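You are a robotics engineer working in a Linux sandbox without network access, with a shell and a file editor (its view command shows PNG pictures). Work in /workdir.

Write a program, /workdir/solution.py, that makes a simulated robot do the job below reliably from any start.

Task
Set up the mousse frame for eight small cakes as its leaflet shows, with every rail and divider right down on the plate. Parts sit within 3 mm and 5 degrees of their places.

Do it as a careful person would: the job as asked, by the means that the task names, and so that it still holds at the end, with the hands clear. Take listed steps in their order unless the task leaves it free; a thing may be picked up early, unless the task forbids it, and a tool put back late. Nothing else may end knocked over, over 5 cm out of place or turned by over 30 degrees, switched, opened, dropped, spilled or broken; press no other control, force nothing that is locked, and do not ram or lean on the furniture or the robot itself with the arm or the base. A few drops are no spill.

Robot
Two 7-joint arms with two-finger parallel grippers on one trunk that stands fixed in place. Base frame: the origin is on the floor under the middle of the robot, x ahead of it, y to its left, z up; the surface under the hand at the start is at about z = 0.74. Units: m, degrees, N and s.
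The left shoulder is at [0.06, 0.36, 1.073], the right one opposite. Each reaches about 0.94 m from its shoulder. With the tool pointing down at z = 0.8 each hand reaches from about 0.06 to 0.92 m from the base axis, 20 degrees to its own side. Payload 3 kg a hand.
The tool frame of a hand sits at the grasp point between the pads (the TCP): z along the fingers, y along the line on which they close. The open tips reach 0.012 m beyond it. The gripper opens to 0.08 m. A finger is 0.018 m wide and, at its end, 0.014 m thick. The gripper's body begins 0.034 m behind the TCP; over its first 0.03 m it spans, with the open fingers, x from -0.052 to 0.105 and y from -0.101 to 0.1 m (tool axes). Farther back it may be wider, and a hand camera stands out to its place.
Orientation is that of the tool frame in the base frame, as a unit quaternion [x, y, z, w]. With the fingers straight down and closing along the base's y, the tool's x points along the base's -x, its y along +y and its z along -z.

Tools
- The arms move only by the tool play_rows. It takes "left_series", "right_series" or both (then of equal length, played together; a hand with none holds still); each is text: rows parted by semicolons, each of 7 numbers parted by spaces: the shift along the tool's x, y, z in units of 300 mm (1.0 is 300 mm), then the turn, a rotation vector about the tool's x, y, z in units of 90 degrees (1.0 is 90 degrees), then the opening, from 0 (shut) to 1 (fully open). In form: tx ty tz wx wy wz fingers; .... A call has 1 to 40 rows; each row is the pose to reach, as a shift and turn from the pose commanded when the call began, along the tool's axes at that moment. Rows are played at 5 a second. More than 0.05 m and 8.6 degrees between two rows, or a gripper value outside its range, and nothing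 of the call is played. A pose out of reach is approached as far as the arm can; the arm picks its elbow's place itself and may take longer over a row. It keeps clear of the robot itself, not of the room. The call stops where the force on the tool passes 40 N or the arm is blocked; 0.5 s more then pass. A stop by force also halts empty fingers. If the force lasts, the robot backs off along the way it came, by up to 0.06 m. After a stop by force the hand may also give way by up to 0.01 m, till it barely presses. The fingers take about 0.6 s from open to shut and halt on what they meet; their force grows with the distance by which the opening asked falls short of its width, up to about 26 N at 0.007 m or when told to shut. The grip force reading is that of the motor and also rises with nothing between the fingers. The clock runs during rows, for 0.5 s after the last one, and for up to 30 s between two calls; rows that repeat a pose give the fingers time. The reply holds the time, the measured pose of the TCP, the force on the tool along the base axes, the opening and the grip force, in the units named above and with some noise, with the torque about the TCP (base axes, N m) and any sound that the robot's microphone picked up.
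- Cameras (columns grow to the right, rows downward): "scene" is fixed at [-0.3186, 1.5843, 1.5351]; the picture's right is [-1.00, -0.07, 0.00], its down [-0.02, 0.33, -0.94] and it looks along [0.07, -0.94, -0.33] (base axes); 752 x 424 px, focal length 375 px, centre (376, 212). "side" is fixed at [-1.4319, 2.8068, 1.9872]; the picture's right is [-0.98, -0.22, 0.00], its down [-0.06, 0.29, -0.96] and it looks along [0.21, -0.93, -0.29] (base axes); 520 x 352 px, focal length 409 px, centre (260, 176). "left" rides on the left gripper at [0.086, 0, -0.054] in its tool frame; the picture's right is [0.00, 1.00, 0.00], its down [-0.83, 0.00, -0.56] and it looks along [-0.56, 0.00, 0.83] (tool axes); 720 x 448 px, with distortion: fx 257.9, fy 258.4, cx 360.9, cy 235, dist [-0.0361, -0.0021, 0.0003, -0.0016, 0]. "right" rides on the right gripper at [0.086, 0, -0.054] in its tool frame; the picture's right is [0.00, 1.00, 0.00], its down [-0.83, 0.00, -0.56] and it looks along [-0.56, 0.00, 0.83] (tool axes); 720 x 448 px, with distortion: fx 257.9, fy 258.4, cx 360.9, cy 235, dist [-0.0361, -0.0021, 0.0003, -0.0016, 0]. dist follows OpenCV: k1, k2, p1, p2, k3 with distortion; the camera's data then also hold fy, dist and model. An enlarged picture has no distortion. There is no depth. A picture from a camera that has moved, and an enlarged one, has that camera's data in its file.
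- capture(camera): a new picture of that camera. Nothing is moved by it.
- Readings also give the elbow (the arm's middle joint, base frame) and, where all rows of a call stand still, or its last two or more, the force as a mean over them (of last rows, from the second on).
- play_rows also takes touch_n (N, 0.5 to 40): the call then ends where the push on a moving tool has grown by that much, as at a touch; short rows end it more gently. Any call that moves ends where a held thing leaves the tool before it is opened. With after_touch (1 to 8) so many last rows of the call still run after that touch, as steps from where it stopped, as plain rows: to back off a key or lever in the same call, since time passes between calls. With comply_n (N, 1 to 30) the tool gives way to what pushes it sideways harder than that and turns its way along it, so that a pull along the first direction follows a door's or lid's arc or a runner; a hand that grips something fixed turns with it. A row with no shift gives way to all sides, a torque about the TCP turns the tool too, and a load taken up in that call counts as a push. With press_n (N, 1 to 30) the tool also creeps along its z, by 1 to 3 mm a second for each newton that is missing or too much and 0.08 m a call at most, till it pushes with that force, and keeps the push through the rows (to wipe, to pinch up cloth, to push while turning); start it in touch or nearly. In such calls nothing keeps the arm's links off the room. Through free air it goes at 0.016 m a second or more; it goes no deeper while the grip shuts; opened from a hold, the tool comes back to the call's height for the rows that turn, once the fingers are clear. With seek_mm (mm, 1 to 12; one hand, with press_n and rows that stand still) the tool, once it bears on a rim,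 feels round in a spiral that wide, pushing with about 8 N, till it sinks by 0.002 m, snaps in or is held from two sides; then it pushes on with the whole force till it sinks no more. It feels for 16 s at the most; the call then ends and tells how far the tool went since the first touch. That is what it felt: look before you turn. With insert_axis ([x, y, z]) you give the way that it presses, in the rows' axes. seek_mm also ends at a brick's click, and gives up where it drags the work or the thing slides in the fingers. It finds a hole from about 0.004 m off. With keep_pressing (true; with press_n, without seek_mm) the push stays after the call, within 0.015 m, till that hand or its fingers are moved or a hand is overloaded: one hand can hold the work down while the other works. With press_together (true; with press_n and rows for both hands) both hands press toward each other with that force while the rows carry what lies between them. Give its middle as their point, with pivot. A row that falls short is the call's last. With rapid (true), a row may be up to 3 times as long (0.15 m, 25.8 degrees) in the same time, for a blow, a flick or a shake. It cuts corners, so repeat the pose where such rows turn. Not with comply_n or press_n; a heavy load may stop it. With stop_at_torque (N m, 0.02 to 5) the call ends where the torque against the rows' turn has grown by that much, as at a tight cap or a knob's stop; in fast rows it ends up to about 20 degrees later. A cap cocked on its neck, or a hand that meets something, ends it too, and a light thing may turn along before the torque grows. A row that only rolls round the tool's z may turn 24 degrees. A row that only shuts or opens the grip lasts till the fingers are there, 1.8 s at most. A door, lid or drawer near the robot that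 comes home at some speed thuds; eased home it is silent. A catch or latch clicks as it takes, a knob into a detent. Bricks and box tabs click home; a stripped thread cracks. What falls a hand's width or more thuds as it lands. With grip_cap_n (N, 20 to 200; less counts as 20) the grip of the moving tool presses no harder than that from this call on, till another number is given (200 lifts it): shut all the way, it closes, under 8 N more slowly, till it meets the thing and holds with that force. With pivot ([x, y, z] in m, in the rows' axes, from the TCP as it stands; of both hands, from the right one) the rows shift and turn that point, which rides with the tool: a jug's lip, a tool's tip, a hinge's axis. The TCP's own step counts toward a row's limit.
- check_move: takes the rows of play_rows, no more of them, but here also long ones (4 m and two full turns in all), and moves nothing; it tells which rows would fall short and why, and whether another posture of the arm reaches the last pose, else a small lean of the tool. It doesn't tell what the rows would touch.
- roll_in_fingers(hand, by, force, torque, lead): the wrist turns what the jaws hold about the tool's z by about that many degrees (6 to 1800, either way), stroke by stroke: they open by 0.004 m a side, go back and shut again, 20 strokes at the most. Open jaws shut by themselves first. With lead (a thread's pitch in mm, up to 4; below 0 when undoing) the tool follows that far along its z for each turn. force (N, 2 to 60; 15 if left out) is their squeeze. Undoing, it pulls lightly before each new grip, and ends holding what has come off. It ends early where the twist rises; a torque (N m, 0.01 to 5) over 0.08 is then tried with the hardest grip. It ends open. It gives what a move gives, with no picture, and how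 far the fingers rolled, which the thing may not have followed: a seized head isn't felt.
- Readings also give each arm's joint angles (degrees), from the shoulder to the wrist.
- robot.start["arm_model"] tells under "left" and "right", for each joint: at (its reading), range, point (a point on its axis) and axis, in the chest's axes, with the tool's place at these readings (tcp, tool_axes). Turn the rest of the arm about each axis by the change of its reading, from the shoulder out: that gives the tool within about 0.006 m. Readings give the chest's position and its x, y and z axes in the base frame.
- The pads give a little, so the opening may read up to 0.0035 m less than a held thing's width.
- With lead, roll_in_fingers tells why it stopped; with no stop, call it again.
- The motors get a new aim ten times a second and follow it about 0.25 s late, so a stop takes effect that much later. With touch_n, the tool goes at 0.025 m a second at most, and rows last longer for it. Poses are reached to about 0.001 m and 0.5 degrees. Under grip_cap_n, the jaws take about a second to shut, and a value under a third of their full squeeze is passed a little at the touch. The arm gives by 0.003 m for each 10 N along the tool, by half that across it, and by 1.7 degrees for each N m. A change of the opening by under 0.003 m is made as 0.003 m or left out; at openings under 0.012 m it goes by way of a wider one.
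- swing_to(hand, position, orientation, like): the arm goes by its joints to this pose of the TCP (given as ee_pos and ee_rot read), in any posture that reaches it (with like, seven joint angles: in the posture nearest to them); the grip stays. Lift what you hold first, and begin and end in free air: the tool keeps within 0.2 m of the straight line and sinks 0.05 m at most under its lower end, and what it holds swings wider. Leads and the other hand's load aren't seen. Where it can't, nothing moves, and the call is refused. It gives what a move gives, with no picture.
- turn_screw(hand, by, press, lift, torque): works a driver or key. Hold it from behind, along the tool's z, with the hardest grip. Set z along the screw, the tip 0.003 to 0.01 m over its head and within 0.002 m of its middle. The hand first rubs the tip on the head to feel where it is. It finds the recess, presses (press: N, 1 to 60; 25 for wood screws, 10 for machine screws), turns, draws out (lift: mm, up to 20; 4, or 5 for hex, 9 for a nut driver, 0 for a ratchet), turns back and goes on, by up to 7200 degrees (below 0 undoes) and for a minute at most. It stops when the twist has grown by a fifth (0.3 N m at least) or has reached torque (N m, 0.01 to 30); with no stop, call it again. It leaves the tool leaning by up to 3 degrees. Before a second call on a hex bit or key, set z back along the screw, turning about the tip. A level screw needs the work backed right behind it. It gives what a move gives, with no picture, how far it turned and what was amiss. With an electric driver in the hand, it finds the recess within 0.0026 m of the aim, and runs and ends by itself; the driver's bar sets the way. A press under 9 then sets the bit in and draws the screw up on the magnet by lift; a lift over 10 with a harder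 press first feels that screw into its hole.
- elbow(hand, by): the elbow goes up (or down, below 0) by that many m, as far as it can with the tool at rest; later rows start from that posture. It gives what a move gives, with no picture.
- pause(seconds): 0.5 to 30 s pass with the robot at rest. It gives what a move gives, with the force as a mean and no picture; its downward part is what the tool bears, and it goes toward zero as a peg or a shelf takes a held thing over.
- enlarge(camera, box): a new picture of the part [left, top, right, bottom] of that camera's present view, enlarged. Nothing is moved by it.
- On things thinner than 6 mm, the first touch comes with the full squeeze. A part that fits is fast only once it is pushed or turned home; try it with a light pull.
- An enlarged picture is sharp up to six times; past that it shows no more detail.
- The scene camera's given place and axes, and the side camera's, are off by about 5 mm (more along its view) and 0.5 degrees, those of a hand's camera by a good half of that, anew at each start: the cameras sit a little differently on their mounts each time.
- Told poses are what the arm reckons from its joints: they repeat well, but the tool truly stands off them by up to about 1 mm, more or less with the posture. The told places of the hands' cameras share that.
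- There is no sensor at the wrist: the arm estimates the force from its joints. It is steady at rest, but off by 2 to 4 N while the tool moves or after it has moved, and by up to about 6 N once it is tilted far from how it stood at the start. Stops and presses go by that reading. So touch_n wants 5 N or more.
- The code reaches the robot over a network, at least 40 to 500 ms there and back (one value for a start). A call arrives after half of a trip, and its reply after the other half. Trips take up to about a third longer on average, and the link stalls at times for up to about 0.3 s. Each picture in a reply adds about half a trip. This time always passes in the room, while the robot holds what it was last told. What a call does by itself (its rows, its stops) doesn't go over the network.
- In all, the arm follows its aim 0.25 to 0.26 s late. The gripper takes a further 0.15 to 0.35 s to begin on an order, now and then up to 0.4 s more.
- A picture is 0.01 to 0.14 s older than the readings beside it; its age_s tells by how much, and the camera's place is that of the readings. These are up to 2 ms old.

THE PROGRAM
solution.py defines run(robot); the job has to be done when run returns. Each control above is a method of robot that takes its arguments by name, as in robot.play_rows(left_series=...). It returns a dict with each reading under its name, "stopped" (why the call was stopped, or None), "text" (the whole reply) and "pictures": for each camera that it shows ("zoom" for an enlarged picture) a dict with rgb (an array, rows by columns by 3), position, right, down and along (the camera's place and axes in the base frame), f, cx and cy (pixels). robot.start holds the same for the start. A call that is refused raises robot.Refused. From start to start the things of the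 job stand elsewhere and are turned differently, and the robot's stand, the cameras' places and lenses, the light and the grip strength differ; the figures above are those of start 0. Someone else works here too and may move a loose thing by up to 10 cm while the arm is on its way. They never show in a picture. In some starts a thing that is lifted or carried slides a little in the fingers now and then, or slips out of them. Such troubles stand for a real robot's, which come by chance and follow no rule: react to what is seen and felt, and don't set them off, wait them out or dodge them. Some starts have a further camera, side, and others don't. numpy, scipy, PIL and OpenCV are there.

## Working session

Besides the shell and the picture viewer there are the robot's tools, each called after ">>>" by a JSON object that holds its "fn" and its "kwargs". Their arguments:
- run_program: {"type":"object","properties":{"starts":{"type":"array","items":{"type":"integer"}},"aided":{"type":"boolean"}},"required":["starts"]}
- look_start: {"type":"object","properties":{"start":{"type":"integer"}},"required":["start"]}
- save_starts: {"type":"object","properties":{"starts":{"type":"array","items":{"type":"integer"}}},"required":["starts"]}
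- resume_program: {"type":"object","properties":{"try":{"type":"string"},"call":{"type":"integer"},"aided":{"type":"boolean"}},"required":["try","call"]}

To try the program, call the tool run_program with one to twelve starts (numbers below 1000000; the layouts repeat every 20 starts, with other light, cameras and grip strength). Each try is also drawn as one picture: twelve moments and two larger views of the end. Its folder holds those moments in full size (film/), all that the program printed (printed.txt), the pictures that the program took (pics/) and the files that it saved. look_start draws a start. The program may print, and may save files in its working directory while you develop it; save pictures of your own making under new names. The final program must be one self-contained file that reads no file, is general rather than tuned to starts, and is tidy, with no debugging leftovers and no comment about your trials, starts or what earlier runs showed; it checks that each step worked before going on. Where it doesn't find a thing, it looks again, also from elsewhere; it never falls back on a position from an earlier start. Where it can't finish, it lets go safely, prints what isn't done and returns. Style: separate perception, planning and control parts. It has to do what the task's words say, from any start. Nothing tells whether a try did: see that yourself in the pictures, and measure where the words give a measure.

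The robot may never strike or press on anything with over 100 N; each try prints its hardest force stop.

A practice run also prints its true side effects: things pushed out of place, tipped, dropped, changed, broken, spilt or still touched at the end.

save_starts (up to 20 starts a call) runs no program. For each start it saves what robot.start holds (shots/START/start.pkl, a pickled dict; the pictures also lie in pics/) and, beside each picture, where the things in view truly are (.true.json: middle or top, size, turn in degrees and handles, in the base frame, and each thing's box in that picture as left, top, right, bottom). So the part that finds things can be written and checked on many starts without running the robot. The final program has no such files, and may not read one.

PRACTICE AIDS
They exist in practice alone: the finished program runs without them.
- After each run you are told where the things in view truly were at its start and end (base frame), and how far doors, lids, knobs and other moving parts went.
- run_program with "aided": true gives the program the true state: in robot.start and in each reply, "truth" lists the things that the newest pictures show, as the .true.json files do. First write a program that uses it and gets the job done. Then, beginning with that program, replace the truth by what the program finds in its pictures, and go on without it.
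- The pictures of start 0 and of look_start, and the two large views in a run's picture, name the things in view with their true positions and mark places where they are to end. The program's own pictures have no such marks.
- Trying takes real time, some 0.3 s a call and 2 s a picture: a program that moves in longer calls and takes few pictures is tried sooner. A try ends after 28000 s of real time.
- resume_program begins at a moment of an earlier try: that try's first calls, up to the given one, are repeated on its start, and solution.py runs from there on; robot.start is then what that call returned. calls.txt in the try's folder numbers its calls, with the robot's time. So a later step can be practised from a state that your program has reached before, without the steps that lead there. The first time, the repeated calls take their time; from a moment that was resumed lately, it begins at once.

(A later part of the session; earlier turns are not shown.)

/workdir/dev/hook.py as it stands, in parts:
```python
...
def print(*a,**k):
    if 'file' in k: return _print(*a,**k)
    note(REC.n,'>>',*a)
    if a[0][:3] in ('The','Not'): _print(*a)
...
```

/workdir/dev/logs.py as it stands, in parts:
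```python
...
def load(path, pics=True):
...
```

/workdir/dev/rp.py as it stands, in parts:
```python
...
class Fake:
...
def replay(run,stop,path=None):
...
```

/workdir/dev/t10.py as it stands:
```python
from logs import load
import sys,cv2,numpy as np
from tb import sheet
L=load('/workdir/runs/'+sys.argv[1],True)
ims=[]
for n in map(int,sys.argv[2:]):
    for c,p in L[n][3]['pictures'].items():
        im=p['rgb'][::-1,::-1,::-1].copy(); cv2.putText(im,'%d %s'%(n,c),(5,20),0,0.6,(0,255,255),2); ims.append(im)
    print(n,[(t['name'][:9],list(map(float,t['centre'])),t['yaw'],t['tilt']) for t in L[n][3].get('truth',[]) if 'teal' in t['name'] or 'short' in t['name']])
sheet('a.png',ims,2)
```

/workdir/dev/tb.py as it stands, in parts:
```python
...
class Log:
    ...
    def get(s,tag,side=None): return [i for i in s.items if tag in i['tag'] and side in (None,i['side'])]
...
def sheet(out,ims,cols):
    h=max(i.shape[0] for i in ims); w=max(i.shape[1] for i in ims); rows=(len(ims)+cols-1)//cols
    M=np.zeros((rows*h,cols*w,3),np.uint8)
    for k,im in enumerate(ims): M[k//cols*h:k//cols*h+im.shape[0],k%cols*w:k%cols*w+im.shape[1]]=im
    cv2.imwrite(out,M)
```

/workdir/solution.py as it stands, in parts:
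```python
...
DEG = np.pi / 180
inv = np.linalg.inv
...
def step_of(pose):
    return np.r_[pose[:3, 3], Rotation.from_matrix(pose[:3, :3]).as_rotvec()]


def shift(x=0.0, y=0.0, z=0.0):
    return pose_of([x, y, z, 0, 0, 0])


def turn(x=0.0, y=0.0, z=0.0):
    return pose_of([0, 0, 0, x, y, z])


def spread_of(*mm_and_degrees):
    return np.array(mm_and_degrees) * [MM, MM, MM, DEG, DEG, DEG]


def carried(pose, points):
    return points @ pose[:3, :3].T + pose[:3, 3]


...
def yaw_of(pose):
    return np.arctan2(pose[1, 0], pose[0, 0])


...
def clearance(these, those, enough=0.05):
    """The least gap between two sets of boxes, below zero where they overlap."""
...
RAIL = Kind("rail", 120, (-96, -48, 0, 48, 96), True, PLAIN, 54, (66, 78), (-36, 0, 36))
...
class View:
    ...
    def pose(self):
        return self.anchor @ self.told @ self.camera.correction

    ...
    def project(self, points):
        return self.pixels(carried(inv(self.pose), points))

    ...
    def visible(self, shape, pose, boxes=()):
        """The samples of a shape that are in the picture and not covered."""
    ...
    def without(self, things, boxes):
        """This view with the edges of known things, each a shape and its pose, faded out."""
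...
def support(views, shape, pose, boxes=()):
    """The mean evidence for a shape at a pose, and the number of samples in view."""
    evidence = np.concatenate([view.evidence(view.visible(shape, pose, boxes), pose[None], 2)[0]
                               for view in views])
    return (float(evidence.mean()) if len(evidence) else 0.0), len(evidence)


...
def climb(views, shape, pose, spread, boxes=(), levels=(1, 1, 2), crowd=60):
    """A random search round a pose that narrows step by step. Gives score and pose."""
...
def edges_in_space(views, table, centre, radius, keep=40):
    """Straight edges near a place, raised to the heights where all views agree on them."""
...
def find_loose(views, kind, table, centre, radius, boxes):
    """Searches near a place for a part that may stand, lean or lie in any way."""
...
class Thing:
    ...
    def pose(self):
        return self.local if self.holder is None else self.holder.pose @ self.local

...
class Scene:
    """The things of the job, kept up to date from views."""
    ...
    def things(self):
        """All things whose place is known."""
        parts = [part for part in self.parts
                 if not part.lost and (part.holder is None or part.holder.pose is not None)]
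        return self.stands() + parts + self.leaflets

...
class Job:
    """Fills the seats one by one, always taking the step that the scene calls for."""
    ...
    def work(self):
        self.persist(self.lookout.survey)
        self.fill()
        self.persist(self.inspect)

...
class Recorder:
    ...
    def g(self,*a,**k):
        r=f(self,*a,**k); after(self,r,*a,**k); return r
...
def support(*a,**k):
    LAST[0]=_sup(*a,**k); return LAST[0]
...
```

```bash
cd /workdir/dev; cat src/4_scene.py; cat logs.py
```

```text
# ----------------------------------------------------------------------------
# Perception: what stands where
# ----------------------------------------------------------------------------

SURE = 0.45
FRAME_TOP = 49 * MM


class Thing:
    """A shape whose pose rides on its holder: a rack, the plate, an arm or nothing."""

    def __init__(self, shape, pose, holder=None, kind=None):
        self.shape, self.holder, self.local, self.kind = shape, holder, pose, kind
        self.lost = False

    @property
    def pose(self):
        return self.local if self.holder is None else self.holder.pose @ self.local

    @property
    def boxes(self):
        return self.pose @ self.shape.boxes

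    def put(self, holder, pose):
        self.holder, self.lost = holder, False
        self.local = pose if holder is None else inv(holder.pose) @ pose

    def lose(self):
        """Notes that the thing is loose, and only known to be somewhere near its pose."""
        self.holder, self.local, self.lost = None, self.pose, True


class Scene:
    """The things of the job, kept up to date from views."""

    def __init__(self):
        self.table = 0.74
        self.plate = Thing(PLATE, None)
        self.racks = {kind: Thing(kind.rack, None) for kind in (RAIL, DIVIDER)}
        self.parts = [Thing(kind.shape, pose, rack, kind)
                      for kind, rack in self.racks.items() for pose in kind.in_rack]
        self.leaflets = []

    def held_by(self, holder):
        return [part for part in self.parts if part.holder is holder]

    def stands(self):
        return [stand for stand in (self.plate, *self.racks.values()) if stand.pose is not None]

    def things(self):
        """All things whose place is known."""
        parts = [part for part in self.parts
                 if not part.lost and (part.holder is None or part.holder.pose is not None)]
        return self.stands() + parts + self.leaflets

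    def work_area(self):
        """The corners of the area that is surely table, since known things stand round it."""
        low, high = extent(np.concatenate([stand.boxes for stand in self.stands()]))
        far = max([high[0], *(leaflet.pose[0, 3] for leaflet in self.leaflets)])
        return low[:2], np.array([far, high[1]])

    def boxes(self, but=()):
        """The boxes of all things; the first one is the table."""
        slab = shift(z=self.table) @ box((-500, 1500), (-1000, 1000), (-50, 0))
        return np.concatenate([[slab]] + [thing.boxes for thing in self.things()
                                          if thing not in but])

    def find_stand(self, stand, views, tilt=0.15, least=120):
        """The pose of the plate or a rack, with the parts in it, or None if it isn't seen."""
        parts = self.held_by(stand)
        shape = copy.copy(stand.shape)
        for part in parts:
            if stand is not self.plate:
                slots = np.array(part.kind.in_rack)
                part.local = slots[np.abs(slots[:, 1, 3] - part.local[1, 3]).argmin()]
            shape.add_shape(part.shape, part.local)
        boxes = self.boxes(but=[stand, *parts])
        for pose in find_on_table(views, shape, self.table, boxes, stand.pose)[:1]:
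            pose = refine(views, shape, levelled(pose), spread_of(3, 3, 2, tilt, tilt, 1), boxes)
            mean, count = support(views, shape, pose, boxes)
            unmoved = stand.pose is not None and alike(pose, stand.pose)
            needed = (SURE + 0.05 if stand is self.plate else SURE - 0.04) - 0.08 * unmoved
            if mean > needed and count > least:
                return pose
        return None

    def update_stand(self, stand, views):
        pose = self.find_stand(stand, views)
        if pose is not None:
            stand.put(None, pose)
        return pose is not None

    def update_plate(self, views):
        """Takes the plate's pose from the first view that shows it and ties the others to that."""
        for i, view in enumerate(views):
            if self.update_stand(self.plate, [view]):
                self.table = self.plate.pose[2, 3]
                for later in views[i + 1:]:
                    self.tie(later)
                return True
        return False

    def tie(self, view):
        """Shifts a view by the arm's small error, so that it agrees on the plate."""
        pose = self.find_stand(self.plate, [view])
        if pose is not None and alike(pose, self.plate.pose, 8 * MM):
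            view.anchor = self.plate.pose @ inv(pose) @ view.anchor

    def take_stock(self, views):
        """Brings up to date whatever a falling part may have pushed."""
        for stand in self.stands():
            pose = self.find_stand(stand, views, least=400)
            if pose is not None and alike(pose, stand.pose, 0.12, 40 * DEG):
                stand.put(None, pose)
                for part in self.held_by(stand) if stand is not self.plate else ():
                    self.update_part(part, views, spread_of(1, 1, 0.3, 3, 0.2, 0.3))

    def update_leaflets(self, views):
        """Finds the leaflets, which are in the arms' way; a table's edge has no rising sides."""
        sides = copy.copy(LEAFLET)
        sides.samples = LEAFLET.samples[LEAFLET.samples[:, 5] > 0.5]
        for view in views:
            for pose in find_on_table([view], LEAFLET, self.table, self.boxes()):
                mean, count = support([view], LEAFLET, pose, self.boxes())
                side_mean, side_count = support([view], sides, pose, self.boxes())
                if (mean > SURE and count > 70 and side_mean > 0.25 and side_count > 10
                        and pose[:2, 0] @ pose[:2, 3] > 0
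                        and clearance(pose @ LEAFLET.boxes, self.boxes()[1:]) > 0):
                    self.leaflets.append(Thing(LEAFLET, pose))

    def accept(self, part, views, pose, spread):
        """Refines a part's pose and takes it over if the views bear it out."""
        boxes = self.boxes(but=[part])
        pose = refine(views, part.shape, pose, spread, boxes)
        mean, count = support(views, part.shape, pose, boxes)
        if mean > SURE - 0.03 and count > 40:
            part.put(part.holder, pose)
            return True
        return False

    def update_part(self, part, views, spread):
        """Looks for a part close to where it is thought to be."""
        _, pose = climb(views, part.shape, part.pose, spread, self.boxes(but=[part]))
        return self.accept(part, views, pose, spread / 2)

    def is_there(self, part, views):
        boxes = self.boxes(but=[part])
        _, pose = climb(views, part.shape, part.pose, spread_of(1.5, 1.5, 1, 1, 0.3, 0.6), boxes)
        mean, count = support(views, part.shape, pose, boxes)
        return count < 40 or mean > CHANCE and alike(pose, part.pose, 5 * MM)

    def update_held(self, part, views):
        """Measures how a part sits in the fingers, where it may have slid or swung."""
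        pose = find_in_plane(views, part.kind, part.holder.pose, part.pose, range(-9, 10, 3),
                             range(-6, 34, 3), range(-48, 49, 3), self.boxes(but=[part]))
        return self.accept(part, views, pose, spread_of(2, 1, 2, 0.3, 2, 0.3))

    def update_set(self, part, views, seat):
        """Measures a part that was let down at its seat, where it may have stuck high."""
        pose = find_in_plane(views, part.kind, seat, seat, range(-6, 7, 3), range(0, 31, 3),
                             range(-14, 15, 2), self.boxes(but=[part]))
        return self.accept(part, views, pose, spread_of(2, 1, 2, 2, 2, 0.5))

    def update_loose(self, part, views, centre, radius):
        """Searches round a place for a part that got away, and rests it on what is under it."""
        boxes = self.boxes(but=[part, *self.leaflets])
        known = [(thing.shape, thing.pose) for thing in self.things() if thing is not part]
        rest = [view.without(known, boxes) for view in views]
        pose = find_loose(rest, part.kind, self.table, centre, radius, boxes)
        if pose is None:
            return False
        mean, count = support(rest, part.shape, pose, boxes)
        far = norm((pose - part.pose)[:2, 3]) > 0.25
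        if (mean - CHANCE) * count < 60 + 30 * far + 60 * (not self.can_rest(part, pose)):
            return False
        part.put(None, shift(z=max(0.0, self.table - lowest(pose @ part.shape.boxes))) @ pose)
        return True

    def can_rest(self, part, pose):
        """Whether a part would stay in a pose: squarely on the table, or against something."""
        boxes = pose @ part.shape.boxes
        square = np.abs(pose[2, 1:3]).max() > np.cos(6 * DEG)
        return (square and lowest(boxes) < self.table + 4 * MM
                or clearance(boxes, self.boxes(but=[part])[1:]) < 6 * MM)


import pickle, cv2, numpy as np
def load(path, pics=True):
    out=[]
    with open(path+'/log.pkl','rb') as f:
        while True:
            try: n,name,kw,rep,tag=pickle.load(f)
            except EOFError: break
            if pics:
                for p in rep['pictures'].values(): p['rgb']=cv2.imdecode(p['rgb'],1)
            out.append((n,name,kw,rep,tag))
    return out
```

```bash
cd /workdir/dev; python t10.py 023_start136 72 75 78 90 93 96 | cut -c1-100; python - <<'E'
from logs import load
L=load('/workdir/runs/023_start136',False)
for n in (78,96,220):
    print(n,[(t['name'][:16],list(map(float,t['centre'])),t['yaw'],t['tilt']) for t in L[n][3].get('truth',[]) if 'rail' in t['name'] or 'long' in t['name']])
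print([ (n,name) for n,name,*_ in L[62:97] if name=='capture'])
E
```

```text
72 [('teal divi', [0.415, -0.214, 0.766], -33.0, 0), ('teal divi', [0.395, -0.244, 0.766], -33.0, 0)
75 [('teal divi', [0.415, -0.214, 0.766], -33.0, 0), ('teal divi', [0.395, -0.244, 0.766], -33.0, 0)
78 [('teal divi', [0.415, -0.214, 0.766], -33.0, 0), ('teal divi', [0.395, -0.244, 0.766], -33.0, 0)
90 [('teal divi', [0.415, -0.214, 0.766], -33.0, 0), ('teal divi', [0.395, -0.244, 0.766], -33.0, 0)
93 [('teal divi', [0.415, -0.214, 0.766], -33.0, 0), ('teal divi', [0.395, -0.244, 0.766], -33.0, 0)
96 [('teal divi', [0.415, -0.214, 0.766], -33.0, 0), ('teal divi', [0.395, -0.244, 0.766], -33.0, 0)
78 [('long silver rail', [0.506, 0.315, 0.766], -18.0, 7), ('long silver rail', [0.501, 0.302, 0.774], -18.0, 42), ('long silver rail', [0.433, 0.012, 0.769], 39.0, 0), ('long drying rack', [0.494, 0.279, 0.749], -108.0, 0)]
96 [('long silver rail', [0.506, 0.315, 0.766], -18.0, 7), ('long silver rail', [0.501, 0.302, 0.774], -18.0, 42), ('long silver rail', [0.433, 0.012, 0.769], 39.0, 0), ('long drying rack', [0.494, 0.279, 0.749], -108.0, 0)]
220 [('long silver rail', [0.506, 0.315, 0.766], -18.0, 7), ('long silver rail', [0.501, 0.302, 0.774], -18.0, 42), ('long silver rail', [0.433, 0.012, 0.769], 39.0, 0), ('long drying rack', [0.494, 0.279, 0.749], -108.0, 0)]
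[(64, 'capture'), (72, 'capture'), (75, 'capture'), (78, 'capture'), (81, 'capture'), (84, 'capture'), (87, 'capture'), (90, 'capture'), (93, 'capture'), (96, 'capture')]
```

View /workdir/dev/a.png

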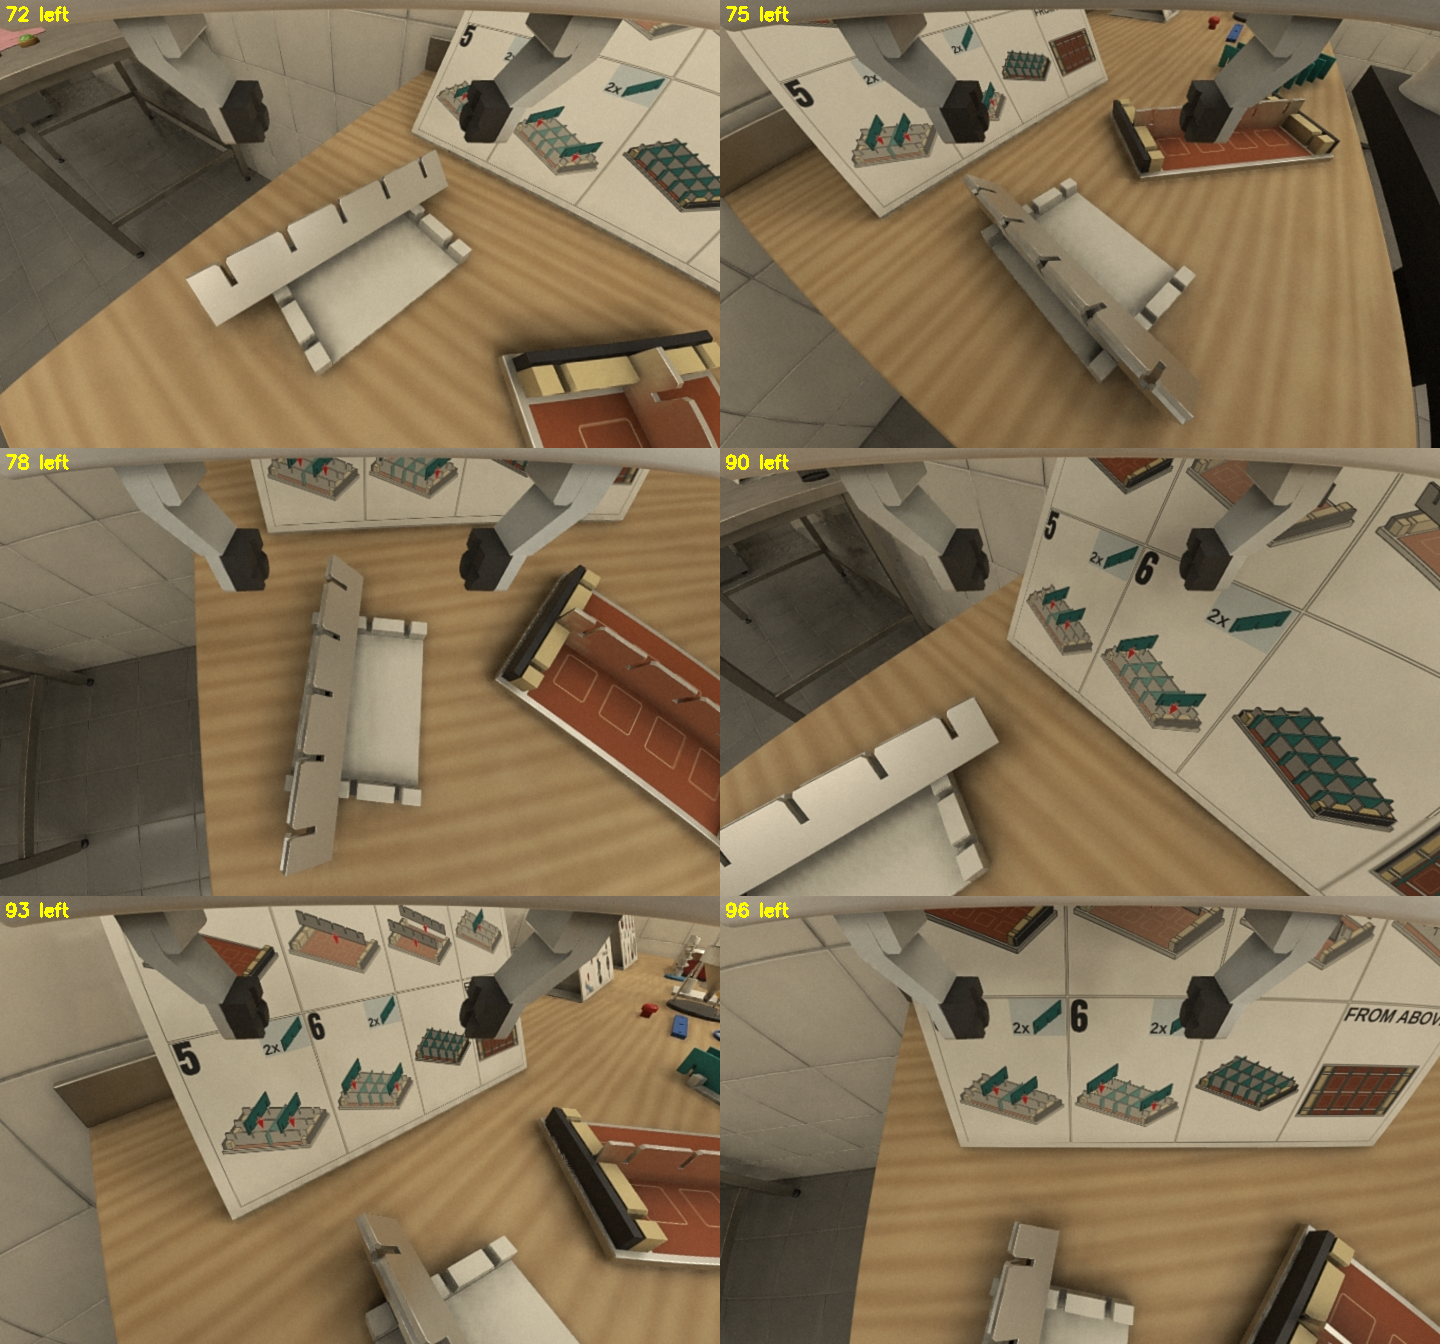

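```bash
cd /workdir/dev; cat > t20.py <<'E'
from rp import *
import pickle,copy
m,job,fake=replay('023_start136',69)
E
cat > t21.py <<'E'
import sys,types,os
from rp import *
os.makedirs('/tmp/rp',exist_ok=True); os.chdir('/tmp/rp')
m=types.ModuleType('m'); exec(compile(open('/workdir/runs/023_start136/solution.py').read(),'m','exec'),m.__dict__)
sys.modules['m']=m
fake=Fake('023_start136',100)
m.Recorder._dump=lambda s,n,k,rep: rep.get('truth') and setattr(s,'truth',rep['truth']); m.REC=m.Recorder(fake)
job=m.Job(m.REC)
class Got(BaseException): pass
def ul(s,part,views,centre,radius): raise Got(part,views,centre,radius)
m.Scene.update_loose=ul
try: job.work()
except Got as g: part,views,centre,radius=g.args
globals().update({k:v for k,v in m.__dict__.items() if not k.startswith('__')})
s=job.scene
print('last',part.pose[:3,3],centre,radius)
for p in s.parts[:3]: print(p.holder,p.lost,p.pose[:3,3].round(4),step_of(p.pose)[3:]/DEG)
print('rack',s.racks[RAIL].pose[:3,3],yaw_of(s.racks[RAIL].pose)/DEG)
boxes=s.boxes(but=[part,*s.leaflets])
known=[(t.shape,t.pose) for t in s.things() if t is not part]
rest=[v.without(known,boxes) for v in views]
for sg in (1,-1):
    T=shift(.501,.302,.774)@turn(z=-18*DEG)@turn(x=sg*42*DEG)
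    for vs,nm in ((rest,'rest'),(views,'full')):
        sc,p=climb(vs,RAIL.shape,T,spread_of(2,2,2,3,1,1),boxes)
        print(sg,nm,sc,support(vs,RAIL.shape,p,boxes),step_of(inv(T)@p)/U, clearance(p@RAIL.shape.boxes,boxes))
edges=edges_in_space(rest,s.table,centre,radius)
for a,r in edges[:25]: print((a*1000).round(),((a+r)*1000).round())
p=find_loose(rest,RAIL,s.table,centre,radius,boxes); print(p[:3,3],support(rest,RAIL.shape,p,boxes))
print('leaf',s.leaflets[0].pose[:3,3],yaw_of(s.leaflets[0].pose)/DEG, clearance(p@RAIL.shape.boxes,s.leaflets[0].boxes))
import cv2
from tb import sheet
ims=[]
for v in rest:
    im=v.rgb.clip(0,255).astype(np.uint8)[:,:,::-1].copy()
    for sh,po,col in [(a,b,(0,255,0)) for a,b in known]+[(RAIL.shape,p,(0,0,255))]:
        for u,w in v.project(carried(po,v.visible(sh,po,boxes)[:,:3])): cv2.circle(im,(int(u+.5),int(w+.5)),0,col,-1)
    ims.append(im[::-1,::-1].copy())
sheet('/workdir/dev/a.png',ims,2)
E
python t21.py
```

```text
Traceback (most recent call last):
  File "/workdir/dev/t21.py", line 17, in <module>
    for p in s.parts[:3]: print(p.holder,p.lost,p.pose[:3,3].round(4),step_of(p.pose)[3:]/DEG)
                          ~~~~~^^^^^^^^^^^^^^^^^^^^^^^^^^^^^^^^^^^^^^^^^^^^^^^^^^^^^^^^^^^^^^^
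  File "m", line 1972, in print
TypeError: 'Thing' object is not subscriptable
```

View /workdir/dev/a.png

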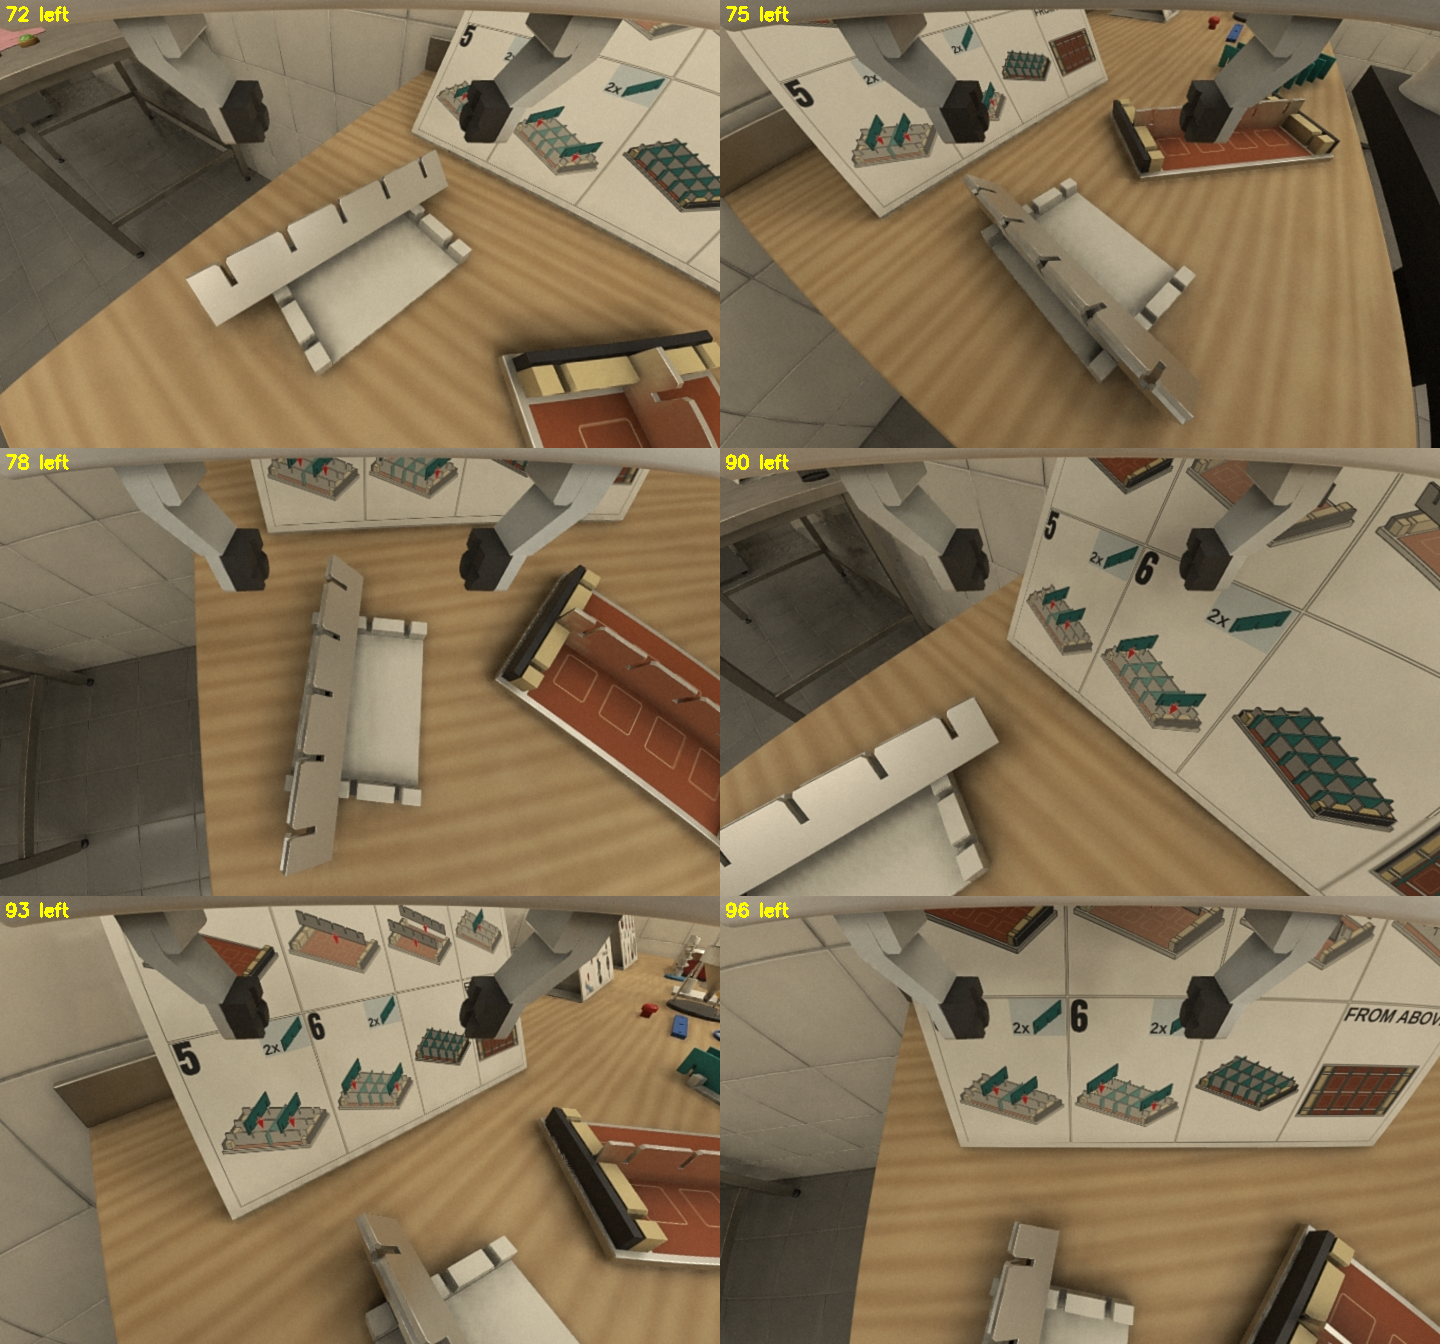

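```bash
cd /workdir/dev; sed -i "s/if not k.startswith('__')}/if not k.startswith('__') and k!='print'}/" t21.py; python t21.py
```

```text
last [0.49330474 0.27838383 0.83401374] [0.49330474 0.27838383 0.75934256] 0.22
<m.Thing object at 0x7fbfe3664910> False [0.5054 0.3126 0.7661] [7.49971575e-02 3.72082796e-02 1.61491775e+02]
None True [0.4933 0.2784 0.834 ] [  0.25308951   0.50359737 161.94090227]
<m.Thing object at 0x7fbfd82ed6a0> False [0.4321 0.0118 0.7693] [ 0.7983441   0.18183158 38.88832872]
rack [0.49389854 0.27841966 0.74012096] 161.49178006210406
1 rest -156.33529314398763 (0.15210722386837006, 790) [-0.32664065  2.05405668  2.61253642  4.86695629 -0.80787716  0.36328395] -0.005602278422658246
1 full -142.0872490406036 (0.1734941005706787, 805) [-0.64153265  2.47507316  3.430017   10.1519914  -1.99233636  0.74604515] -0.006936293669593621
-1 rest 85.03432061076167 (0.44273099303245544, 917) [-0.14736851  0.0589425  -0.04714568 -1.80403879 -0.02219287 -0.19814831] -0.00392614571643378
-1 full 216.29216623306277 (0.5825722217559814, 930) [ 5.55111512e-14 -1.69722849e-01 -2.19928124e-02 -3.01242333e-01
 -5.73514275e-04 -7.84803464e-03] -0.003716726822091434
[672.  74. 744.] [711. 328. 744.]
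[642. 105. 769.] [675. 325. 769.]
[681. 138. 744.] [710. 327. 744.]
[641. 102. 769.] [674. 321. 769.]
[669. 125. 751.] [693. 282. 751.]
[670. 128. 751.] [706. 329. 746.]
[674. 192. 749.] [704. 347. 744.]
[639. 122. 774.] [684. 364. 766.]
[644. 133. 771.] [656. 215. 771.]
[598. 159. 806.] [596. 247. 814.]
[654.  23. 744.] [700. 348. 746.]
[653.  23. 744.] [700. 337. 744.]
[702. 251. 741.] [713. 322. 741.]
[690. 265. 744.] [701. 336. 744.]
[579.  48. 741.] [500. 150. 744.]
[387. 323. 761.] [517. 281. 761.]
[578.  50. 741.] [498. 153. 744.]
[668. 138. 746.] [678. 204. 746.]
[520. 429. 741.] [620. 428. 741.]
[564.  71. 741.] [498. 156. 741.]
[492. 290. 761.] [384. 324. 761.]
[492. 290. 761.] [384. 324. 761.]
[544.  94. 741.] [500. 152. 746.]
[630. 256. 794.] [636. 328. 794.]
[555.  83. 741.] [514. 139. 741.]
[0.67817352 0.22227169 0.75225464] (0.5068092942237854, 440)
leaf [0.66502995 0.12980654 0.73671946] -8.561133221826317 -0.012462246426397679
```

View /workdir/dev/a.png

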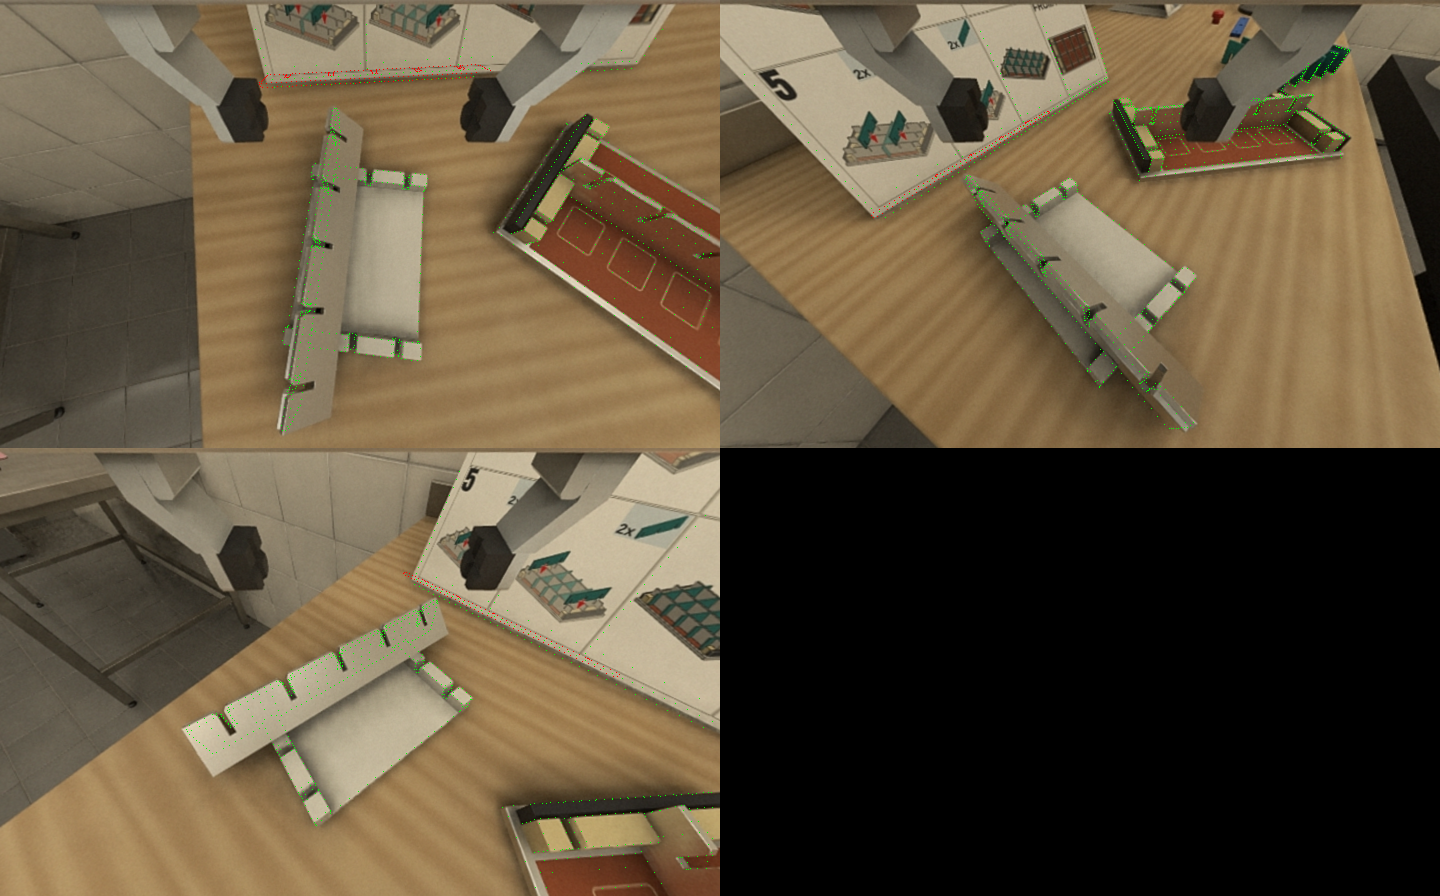

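```bash
cd /workdir; cat dev/sol.py > solution.py; cat >> solution.py <<'E'

def run(robot):
    s=robot.start
    print(s['text'][:1500])
    r=robot.pause(seconds=0.5)
    for k in r:
        if k not in('text','pictures','truth'): print(k,r[k])
    print(r.get('truth'))
E
cat runs/022_start136/calls.txt | sed -n 205,222p
```

```text
205 282.8 s check_move
206 282.9 s check_move
207 283.1 s check_move
208 289.1 s play_rows
209 289.3 s capture
210 289.6 s check_move
211 290.5 s play_rows
212 292.3 s play_rows
213 294.9 s play_rows
214 296.5 s play_rows
215 297.9 s play_rows
216 298.4 s play_rows
217 299.3 s play_rows
218 299.4 s check_move
219 300.2 s play_rows
220 300.4 s check_move
221 300.5 s check_move
222 301.4 s play_rows
```

>>> {"fn": "resume_program", "kwargs": {"try": "022_start136", "call": 219}}

```text
start 136: the program ran to its end; ended at 301 s after 1 calls; force stops 0; side effects: none; picture: runs/024_start136/film.png
truly, at the start (base frame, m): mousse frame plate middle [0.433, 0.012, 0.754], turned 39.0 degrees; long silver rail middle [0.506, 0.313, 0.766], turned -18.0 degrees; long silver rail middle [0.494, 0.279, 0.766], turned -18.0 degrees; long silver rail middle [0.483, 0.244, 0.766], turned -18.0 degrees; teal divider middle [0.415, -0.214, 0.766], turned -33.0 degrees; teal divider middle [0.395, -0.244, 0.766], turned -33.0 degrees; teal divider middle [0.376, -0.274, 0.766], turned -33.0 degrees; teal divider middle [0.356, -0.304, 0.766], turned -33.0 degrees; teal divider middle [0.336, -0.334, 0.766], turned -33.0 degrees; short drying rack middle [0.376, -0.274, 0.749], turned -123.0 degrees; blue bridge bar middle [0.475, -0.53, 0.744], turned -90.0 degrees; frame leaflet middle [0.764, 0.119, 0.873], turned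 -99.0 degrees; red knob middle [0.54, -0.55, 0.754], turned 90.0 degrees; strainer disc middle [0.36, -0.55, 0.752], turned -90.0 degrees; long drying rack middle [0.494, 0.279, 0.749], turned -108.0 degrees; glaze depositor middle [0.405, -0.74, 0.842], turned -90.0 degrees
truly, at the end (base frame, m): mousse frame plate middle [0.433, 0.012, 0.754], turned 39.0 degrees; long silver rail middle [0.401, 0.053, 0.769], turned 39.0 degrees; long silver rail middle [0.466, -0.028, 0.769], turned 39.0 degrees; long silver rail middle [0.433, 0.012, 0.769], turned 39.0 degrees; teal divider middle [0.433, 0.012, 0.769], turned -51.0 degrees; teal divider middle [0.47, 0.043, 0.769], turned -51.0 degrees; teal divider middle [0.396, -0.018, 0.769], turned -51.0 degrees; teal divider middle [0.508, 0.072, 0.769], turned -51.0 degrees; teal divider middle [0.304, -0.401, 0.742], turned -41.0 degrees; short drying rack middle [0.376, -0.274, 0.749], turned -123.0 degrees; strainer disc middle [0.36, -0.55, 0.752], turned -90.0 degrees; blue bridge bar middle [0.475, -0.53, 0.744], turned -90.0 degrees; red knob middle [0.54, -0.55, 0.754], turned 90.0 degrees; glaze depositor middle [0.405, -0.74, 0.842], turned -90.0 degrees
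time_s: 300.2
left_ee_pos: [0.2973, -0.348, 0.8355]
left_ee_rot: [0.365, 0.928, 0.033, -0.064]
left_wrist_force: [1.3, -0.3, 0.1]
left_ft_torque: [-0.13, 0.21, -0.09]
left_finger_gap: 0.0
left_finger_force: 24.4
left_joint angles: [58.3, 60.3, 21.2, 60.9, -16.4, 69.3, 34.4]
left_elbow: [0.1992, 0.078, 1.163]
left hand out of reach, approached as far as the arm can: row 1 (row 1: the arm would meet the other arm; short by 0.036 m and 0.0 degrees)
right_ee_pos: [0.4504, -0.3994, 1.0596]
right_ee_rot: [-0.001, 1.0, -0.002, -0.001]
right_wrist_force: [1.4, -1.0, -0.5]
right_ft_torque: [0.19, 0.23, -0.05]
right_finger_gap: 0.0799
right_finger_force: 0.0
right_joint angles: [-6.8, -26.5, 1.1, 147.3, 0.3, 59.3, -6.1]
right_elbow: [-0.007, -0.351, 1.3931]
left joints allow a turn about the tool's z of: [250.0, -90.0]
chest position: [-0.0, 0.0, 1.073]
chest axes: [[1.0, 0.0, 0.0], [0.0, 1.0, 0.0], [0.0, 0.0, 1.0]]
stopped None
time_s 301.4
left_ee_pos [0.2973, -0.348, 0.8355]
left_ee_rot [0.365, 0.928, 0.033, -0.064]
left_wrist_force [1.3, -0.3, 0.2]
left_mean force [1.3, -0.3, 0.15]
left_ft_torque [-0.14, 0.21, -0.09]
left_finger_gap 0.0
left_finger_force 24.1
left_joint angles [58.3, 60.3, 21.2, 60.9, -16.4, 69.3, 34.4]
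left_elbow [0.1992, 0.078, 1.163]
right_ee_pos [0.4504, -0.3994, 1.0596]
right_ee_rot [-0.001, 1.0, -0.002, -0.001]
right_wrist_force [1.4, -0.9, -0.3]
right_mean force [1.29, -1.06, -0.51]
right_ft_torque [0.19, 0.24, -0.05]
right_finger_gap 0.0799
right_finger_force 0.1
right_joint angles [-6.8, -26.5, 1.1, 147.3, 0.3, 59.3, -6.1]
right_elbow [-0.007, -0.351, 1.3931]
chest position [-0.0, 0.0, 1.073]
chest axes [[1.0, 0.0, 0.0], [0.0, 1.0, 0.0], [0.0, 0.0, 1.0]]
None
```

```bash
cd /workdir/dev; python - <<'E'
import cv2
from tb import sheet
import glob
fs=['../runs/022_start136/pics/%s.png'%n for n in ('225_right','229_right','232_right','242_left')]
ims=[cv2.imread(f)[::-1,::-1].copy() for f in fs]
f=sorted(glob.glob('../runs/024_start136/film/*'))[-1]
ims.append(cv2.resize(cv2.imread(f),(720,448)))
ims.append(cv2.imread('../runs/022_start136/pics/507_left.png')[::-1,::-1].copy())
sheet('a.png',ims,2)
E
cat ../runs/022_start136/pics/242_left.json | head -c 600
```

```text
{"position": [0.2438, -0.3026, 0.8836], "right": [0.6838, 0.7294, 0.0196], "down": [0.6509, -0.6219, 0.4355], "along": [0.3298, -0.2851, -0.9], "f": 257.9, "cx": 360.9, "cy": 235.0, "fy": 258.4, "dist": [-0.0361, -0.0021, 0.0003, -0.0016, 0], "model": "radial", "age_s": 0.035}
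```

View /workdir/dev/a.png

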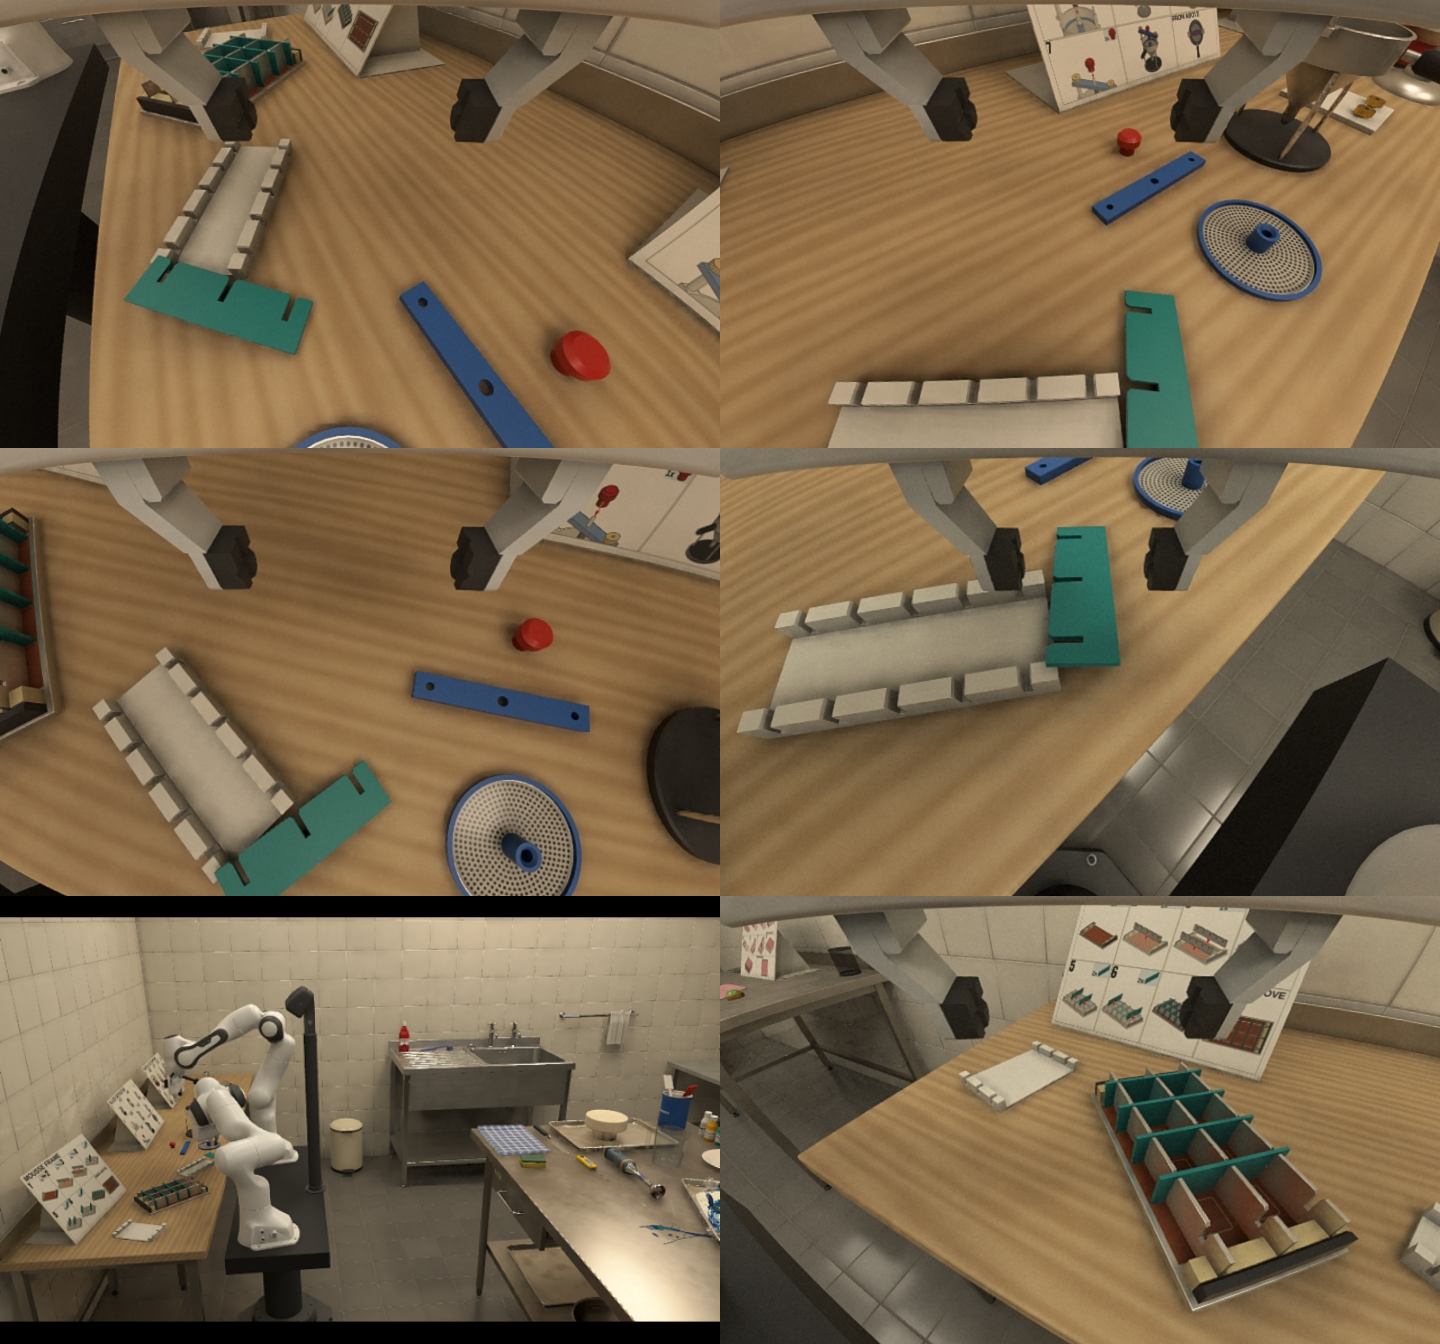

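```bash
cd /workdir/dev; ls; cat inject_drop.py; ls ../runs | tr '\n' ' '; du -sh ../runs; df -h /workdir | tail -1; cat ed.py; grep -c " loose " ../runs/0{1[5-9],2}*/notes.txt | grep -v ":0" | tr '\n' ' '
```

```text
a.png
b.png
base.py
build.sh
c.png
cal.pkl
cal0.npy
cmd.py
e1.py
ed.py
geo.py
hook.py
inject.py
inject_belief.py
inject_channel.py
inject_drop.py
inject_flip.py
inject_table.py
lay.py
logs.py
m0.png
m1.py
m12.png
m16.png
m2.py
m3.py
m4.png
m8.png
mkcal.py
mont.py
nn.sh
notes.sh
old
posture.py
rec.py
rp.py
sheet.py
sol.py
src
stops.py
t1.py
t10.py
t11.py
t12.py
t13.py
t2.py
t20.py
t21.py
t3.py
t4.py
t5.py
t6.py
t7.py
t8.py
t9.py
tb.py


# ---- induced drops, development only
_rng=None; _dropped=collections.Counter()
_carry=Hands.carry
def carry(s,part,place,entry):
    global _rng
    if _rng is None: _rng=np.random.default_rng(int(abs(REC.start['left_ee_pos'][0]*1e4+REC.start['pictures']['left']['rgb'].mean()*1000)))
    arm=part.holder
    if _dropped[part]<1 and norm(place[:2,3]-s.scene.plate.pose[:2,3])<0.11:
        _dropped[part]+=1
        lift=shift(z=s.scene.table+FRAME_TOP+CARRY_GAP+20*MM-place[2,3])
        tool=min([lift@place@turn(z=h)@inv(part.local) for h in (0,np.pi)],key=lambda t:strain(t,arm.sign))
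        if not arm.shortfall(tool):
            other=s.other(arm)
            if norm(other.pose[:2,3]-tool[:2,3])<0.25: s.park(other)
            poses=sweep(arm.aim,[tool],arm.sign,0.03); k=int(_rng.uniform(0.15,1.0)*len(poses))
            if k: s.check_grip(arm,arm.play(poses[:k]))
            arm.opening=0.012
            rest=(poses[k:]+[poses[-1]]*3)[:3]
            arm.play(rest); arm.set_fingers(0.014); arm.move(shift(z=0.03)@arm.aim); arm.set_fingers(0)
            note('  %d INDUCED DROP %d/%d'%(REC.n,k,len(poses)))
            s.check_grip(arm)
    return _carry(s,part,place,entry)
Hands.carry=carry
002_start0 003_start0 004_start0 004_start1 004_start2 004_start3 005_start0 005_start10 005_start11 005_start3 005_start4 005_start5 005_start6 005_start7 005_start8 005_start9 006_start0 006_start10 006_start20 006_start23 006_start24 006_start3 006_start30 006_start4 007_start1 007_start12 007_start13 007_start15 007_start16 007_start17 007_start18 007_start2 008_start1 009_start1 010_start0 010_start10 010_start2 010_start3 010_start4 010_start5 010_start6 010_start7 010_start8 010_start9 011_start0 011_start10 011_start11 011_start12 011_start13 011_start14 011_start15 011_start19 011_start3 011_start4 012_start0 012_start13 012_start16 012_start17 012_start18 012_start19 013_start21 013_start22 013_start25 013_start26 013_start27 013_start28 014_start25 014_start27 014_start28 014_start29 014_start31 014_start32 015_start27 015_start32 015_start33 015_start34 015_start35 015_start36 016_start37 016_start38 016_start39 016_start40 017_start37 017_start38 017_start39 017_start40 018_start37 018_start38 018_start39 019_start41 019_start42 019_start43 019_start44 019_start45 019_start46 019_start47 019_start48 019_start49 019_start50 020_start51 020_start52 020_start53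 020_start54 020_start55 020_start56 021_start57 021_start58 021_start59 021_start60 022_start100 022_start111 022_start112 022_start113 022_start114 022_start117 022_start119 022_start127 022_start129 022_start136 023_start136 024_start136 6.7G	../runs
/dev/vda        252G  8.3G   73G  11% /
"""edit helper: rep(file, old, new); fn(file, name, new_text) replaces a def/class block"""
import re
def rep(f,a,b,n=1):
    f='/workdir/dev/src/'+f.removesuffix('.py')+'.py'; s=open(f).read(); assert s.count(a)>=1,('missing',a); assert n==0 or s.count(a)==n,('count',s.count(a),a)
    open(f,'w').write(s.replace(a,b))
def fn(f,name,new):
    f='/workdir/dev/src/'+f.removesuffix('.py')+'.py'; L=open(f).read().split('\n')
    I=[i for i,l in enumerate(L) if re.match(r'\s*(def|class) %s\b'%name,l)]; assert len(I)==1,(name,I)
    i=I[0]; ind=len(L[i])-len(L[i].lstrip()); j=i+1
    while j<len(L) and (not L[j].strip() or len(L[j])-len(L[j].lstrip())>ind): j+=1
    while not L[j-1].strip(): j-=1
    if not new.strip():
        while j<len(L) and not L[j].strip(): j+=1
        L[i:j]=[]
    else: L[i:j]=new.strip('\n').split('\n')
    open(f,'w').write('\n'.join(L))
../runs/015_start27/notes.txt:23 ../runs/015_start32/notes.txt:26 ../runs/015_start33/notes.txt:9 ../runs/015_start34/notes.txt:8 ../runs/015_start35/notes.txt:7 ../runs/015_start36/notes.txt:6 ../runs/016_start37/notes.txt:1 ../runs/016_start38/notes.txt:36 ../runs/016_start39/notes.txt:35 ../runs/016_start40/notes.txt:23 ../runs/017_start37/notes.txt:24 ../runs/017_start38/notes.txt:25 ../runs/017_start39/notes.txt:24 ../runs/017_start40/notes.txt:27 ../runs/018_start37/notes.txt:8 ../runs/018_start38/notes.txt:2 ../runs/018_start39/notes.txt:5 ../runs/019_start47/notes.txt:1 ../runs/020_start51/notes.txt:8 ../runs/020_start52/notes.txt:8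 ../runs/020_start53/notes.txt:11 ../runs/020_start54/notes.txt:10 ../runs/020_start55/notes.txt:9 ../runs/020_start56/notes.txt:13 ../runs/021_start60/notes.txt:8 ../runs/023_start136/notes.txt:14 
```

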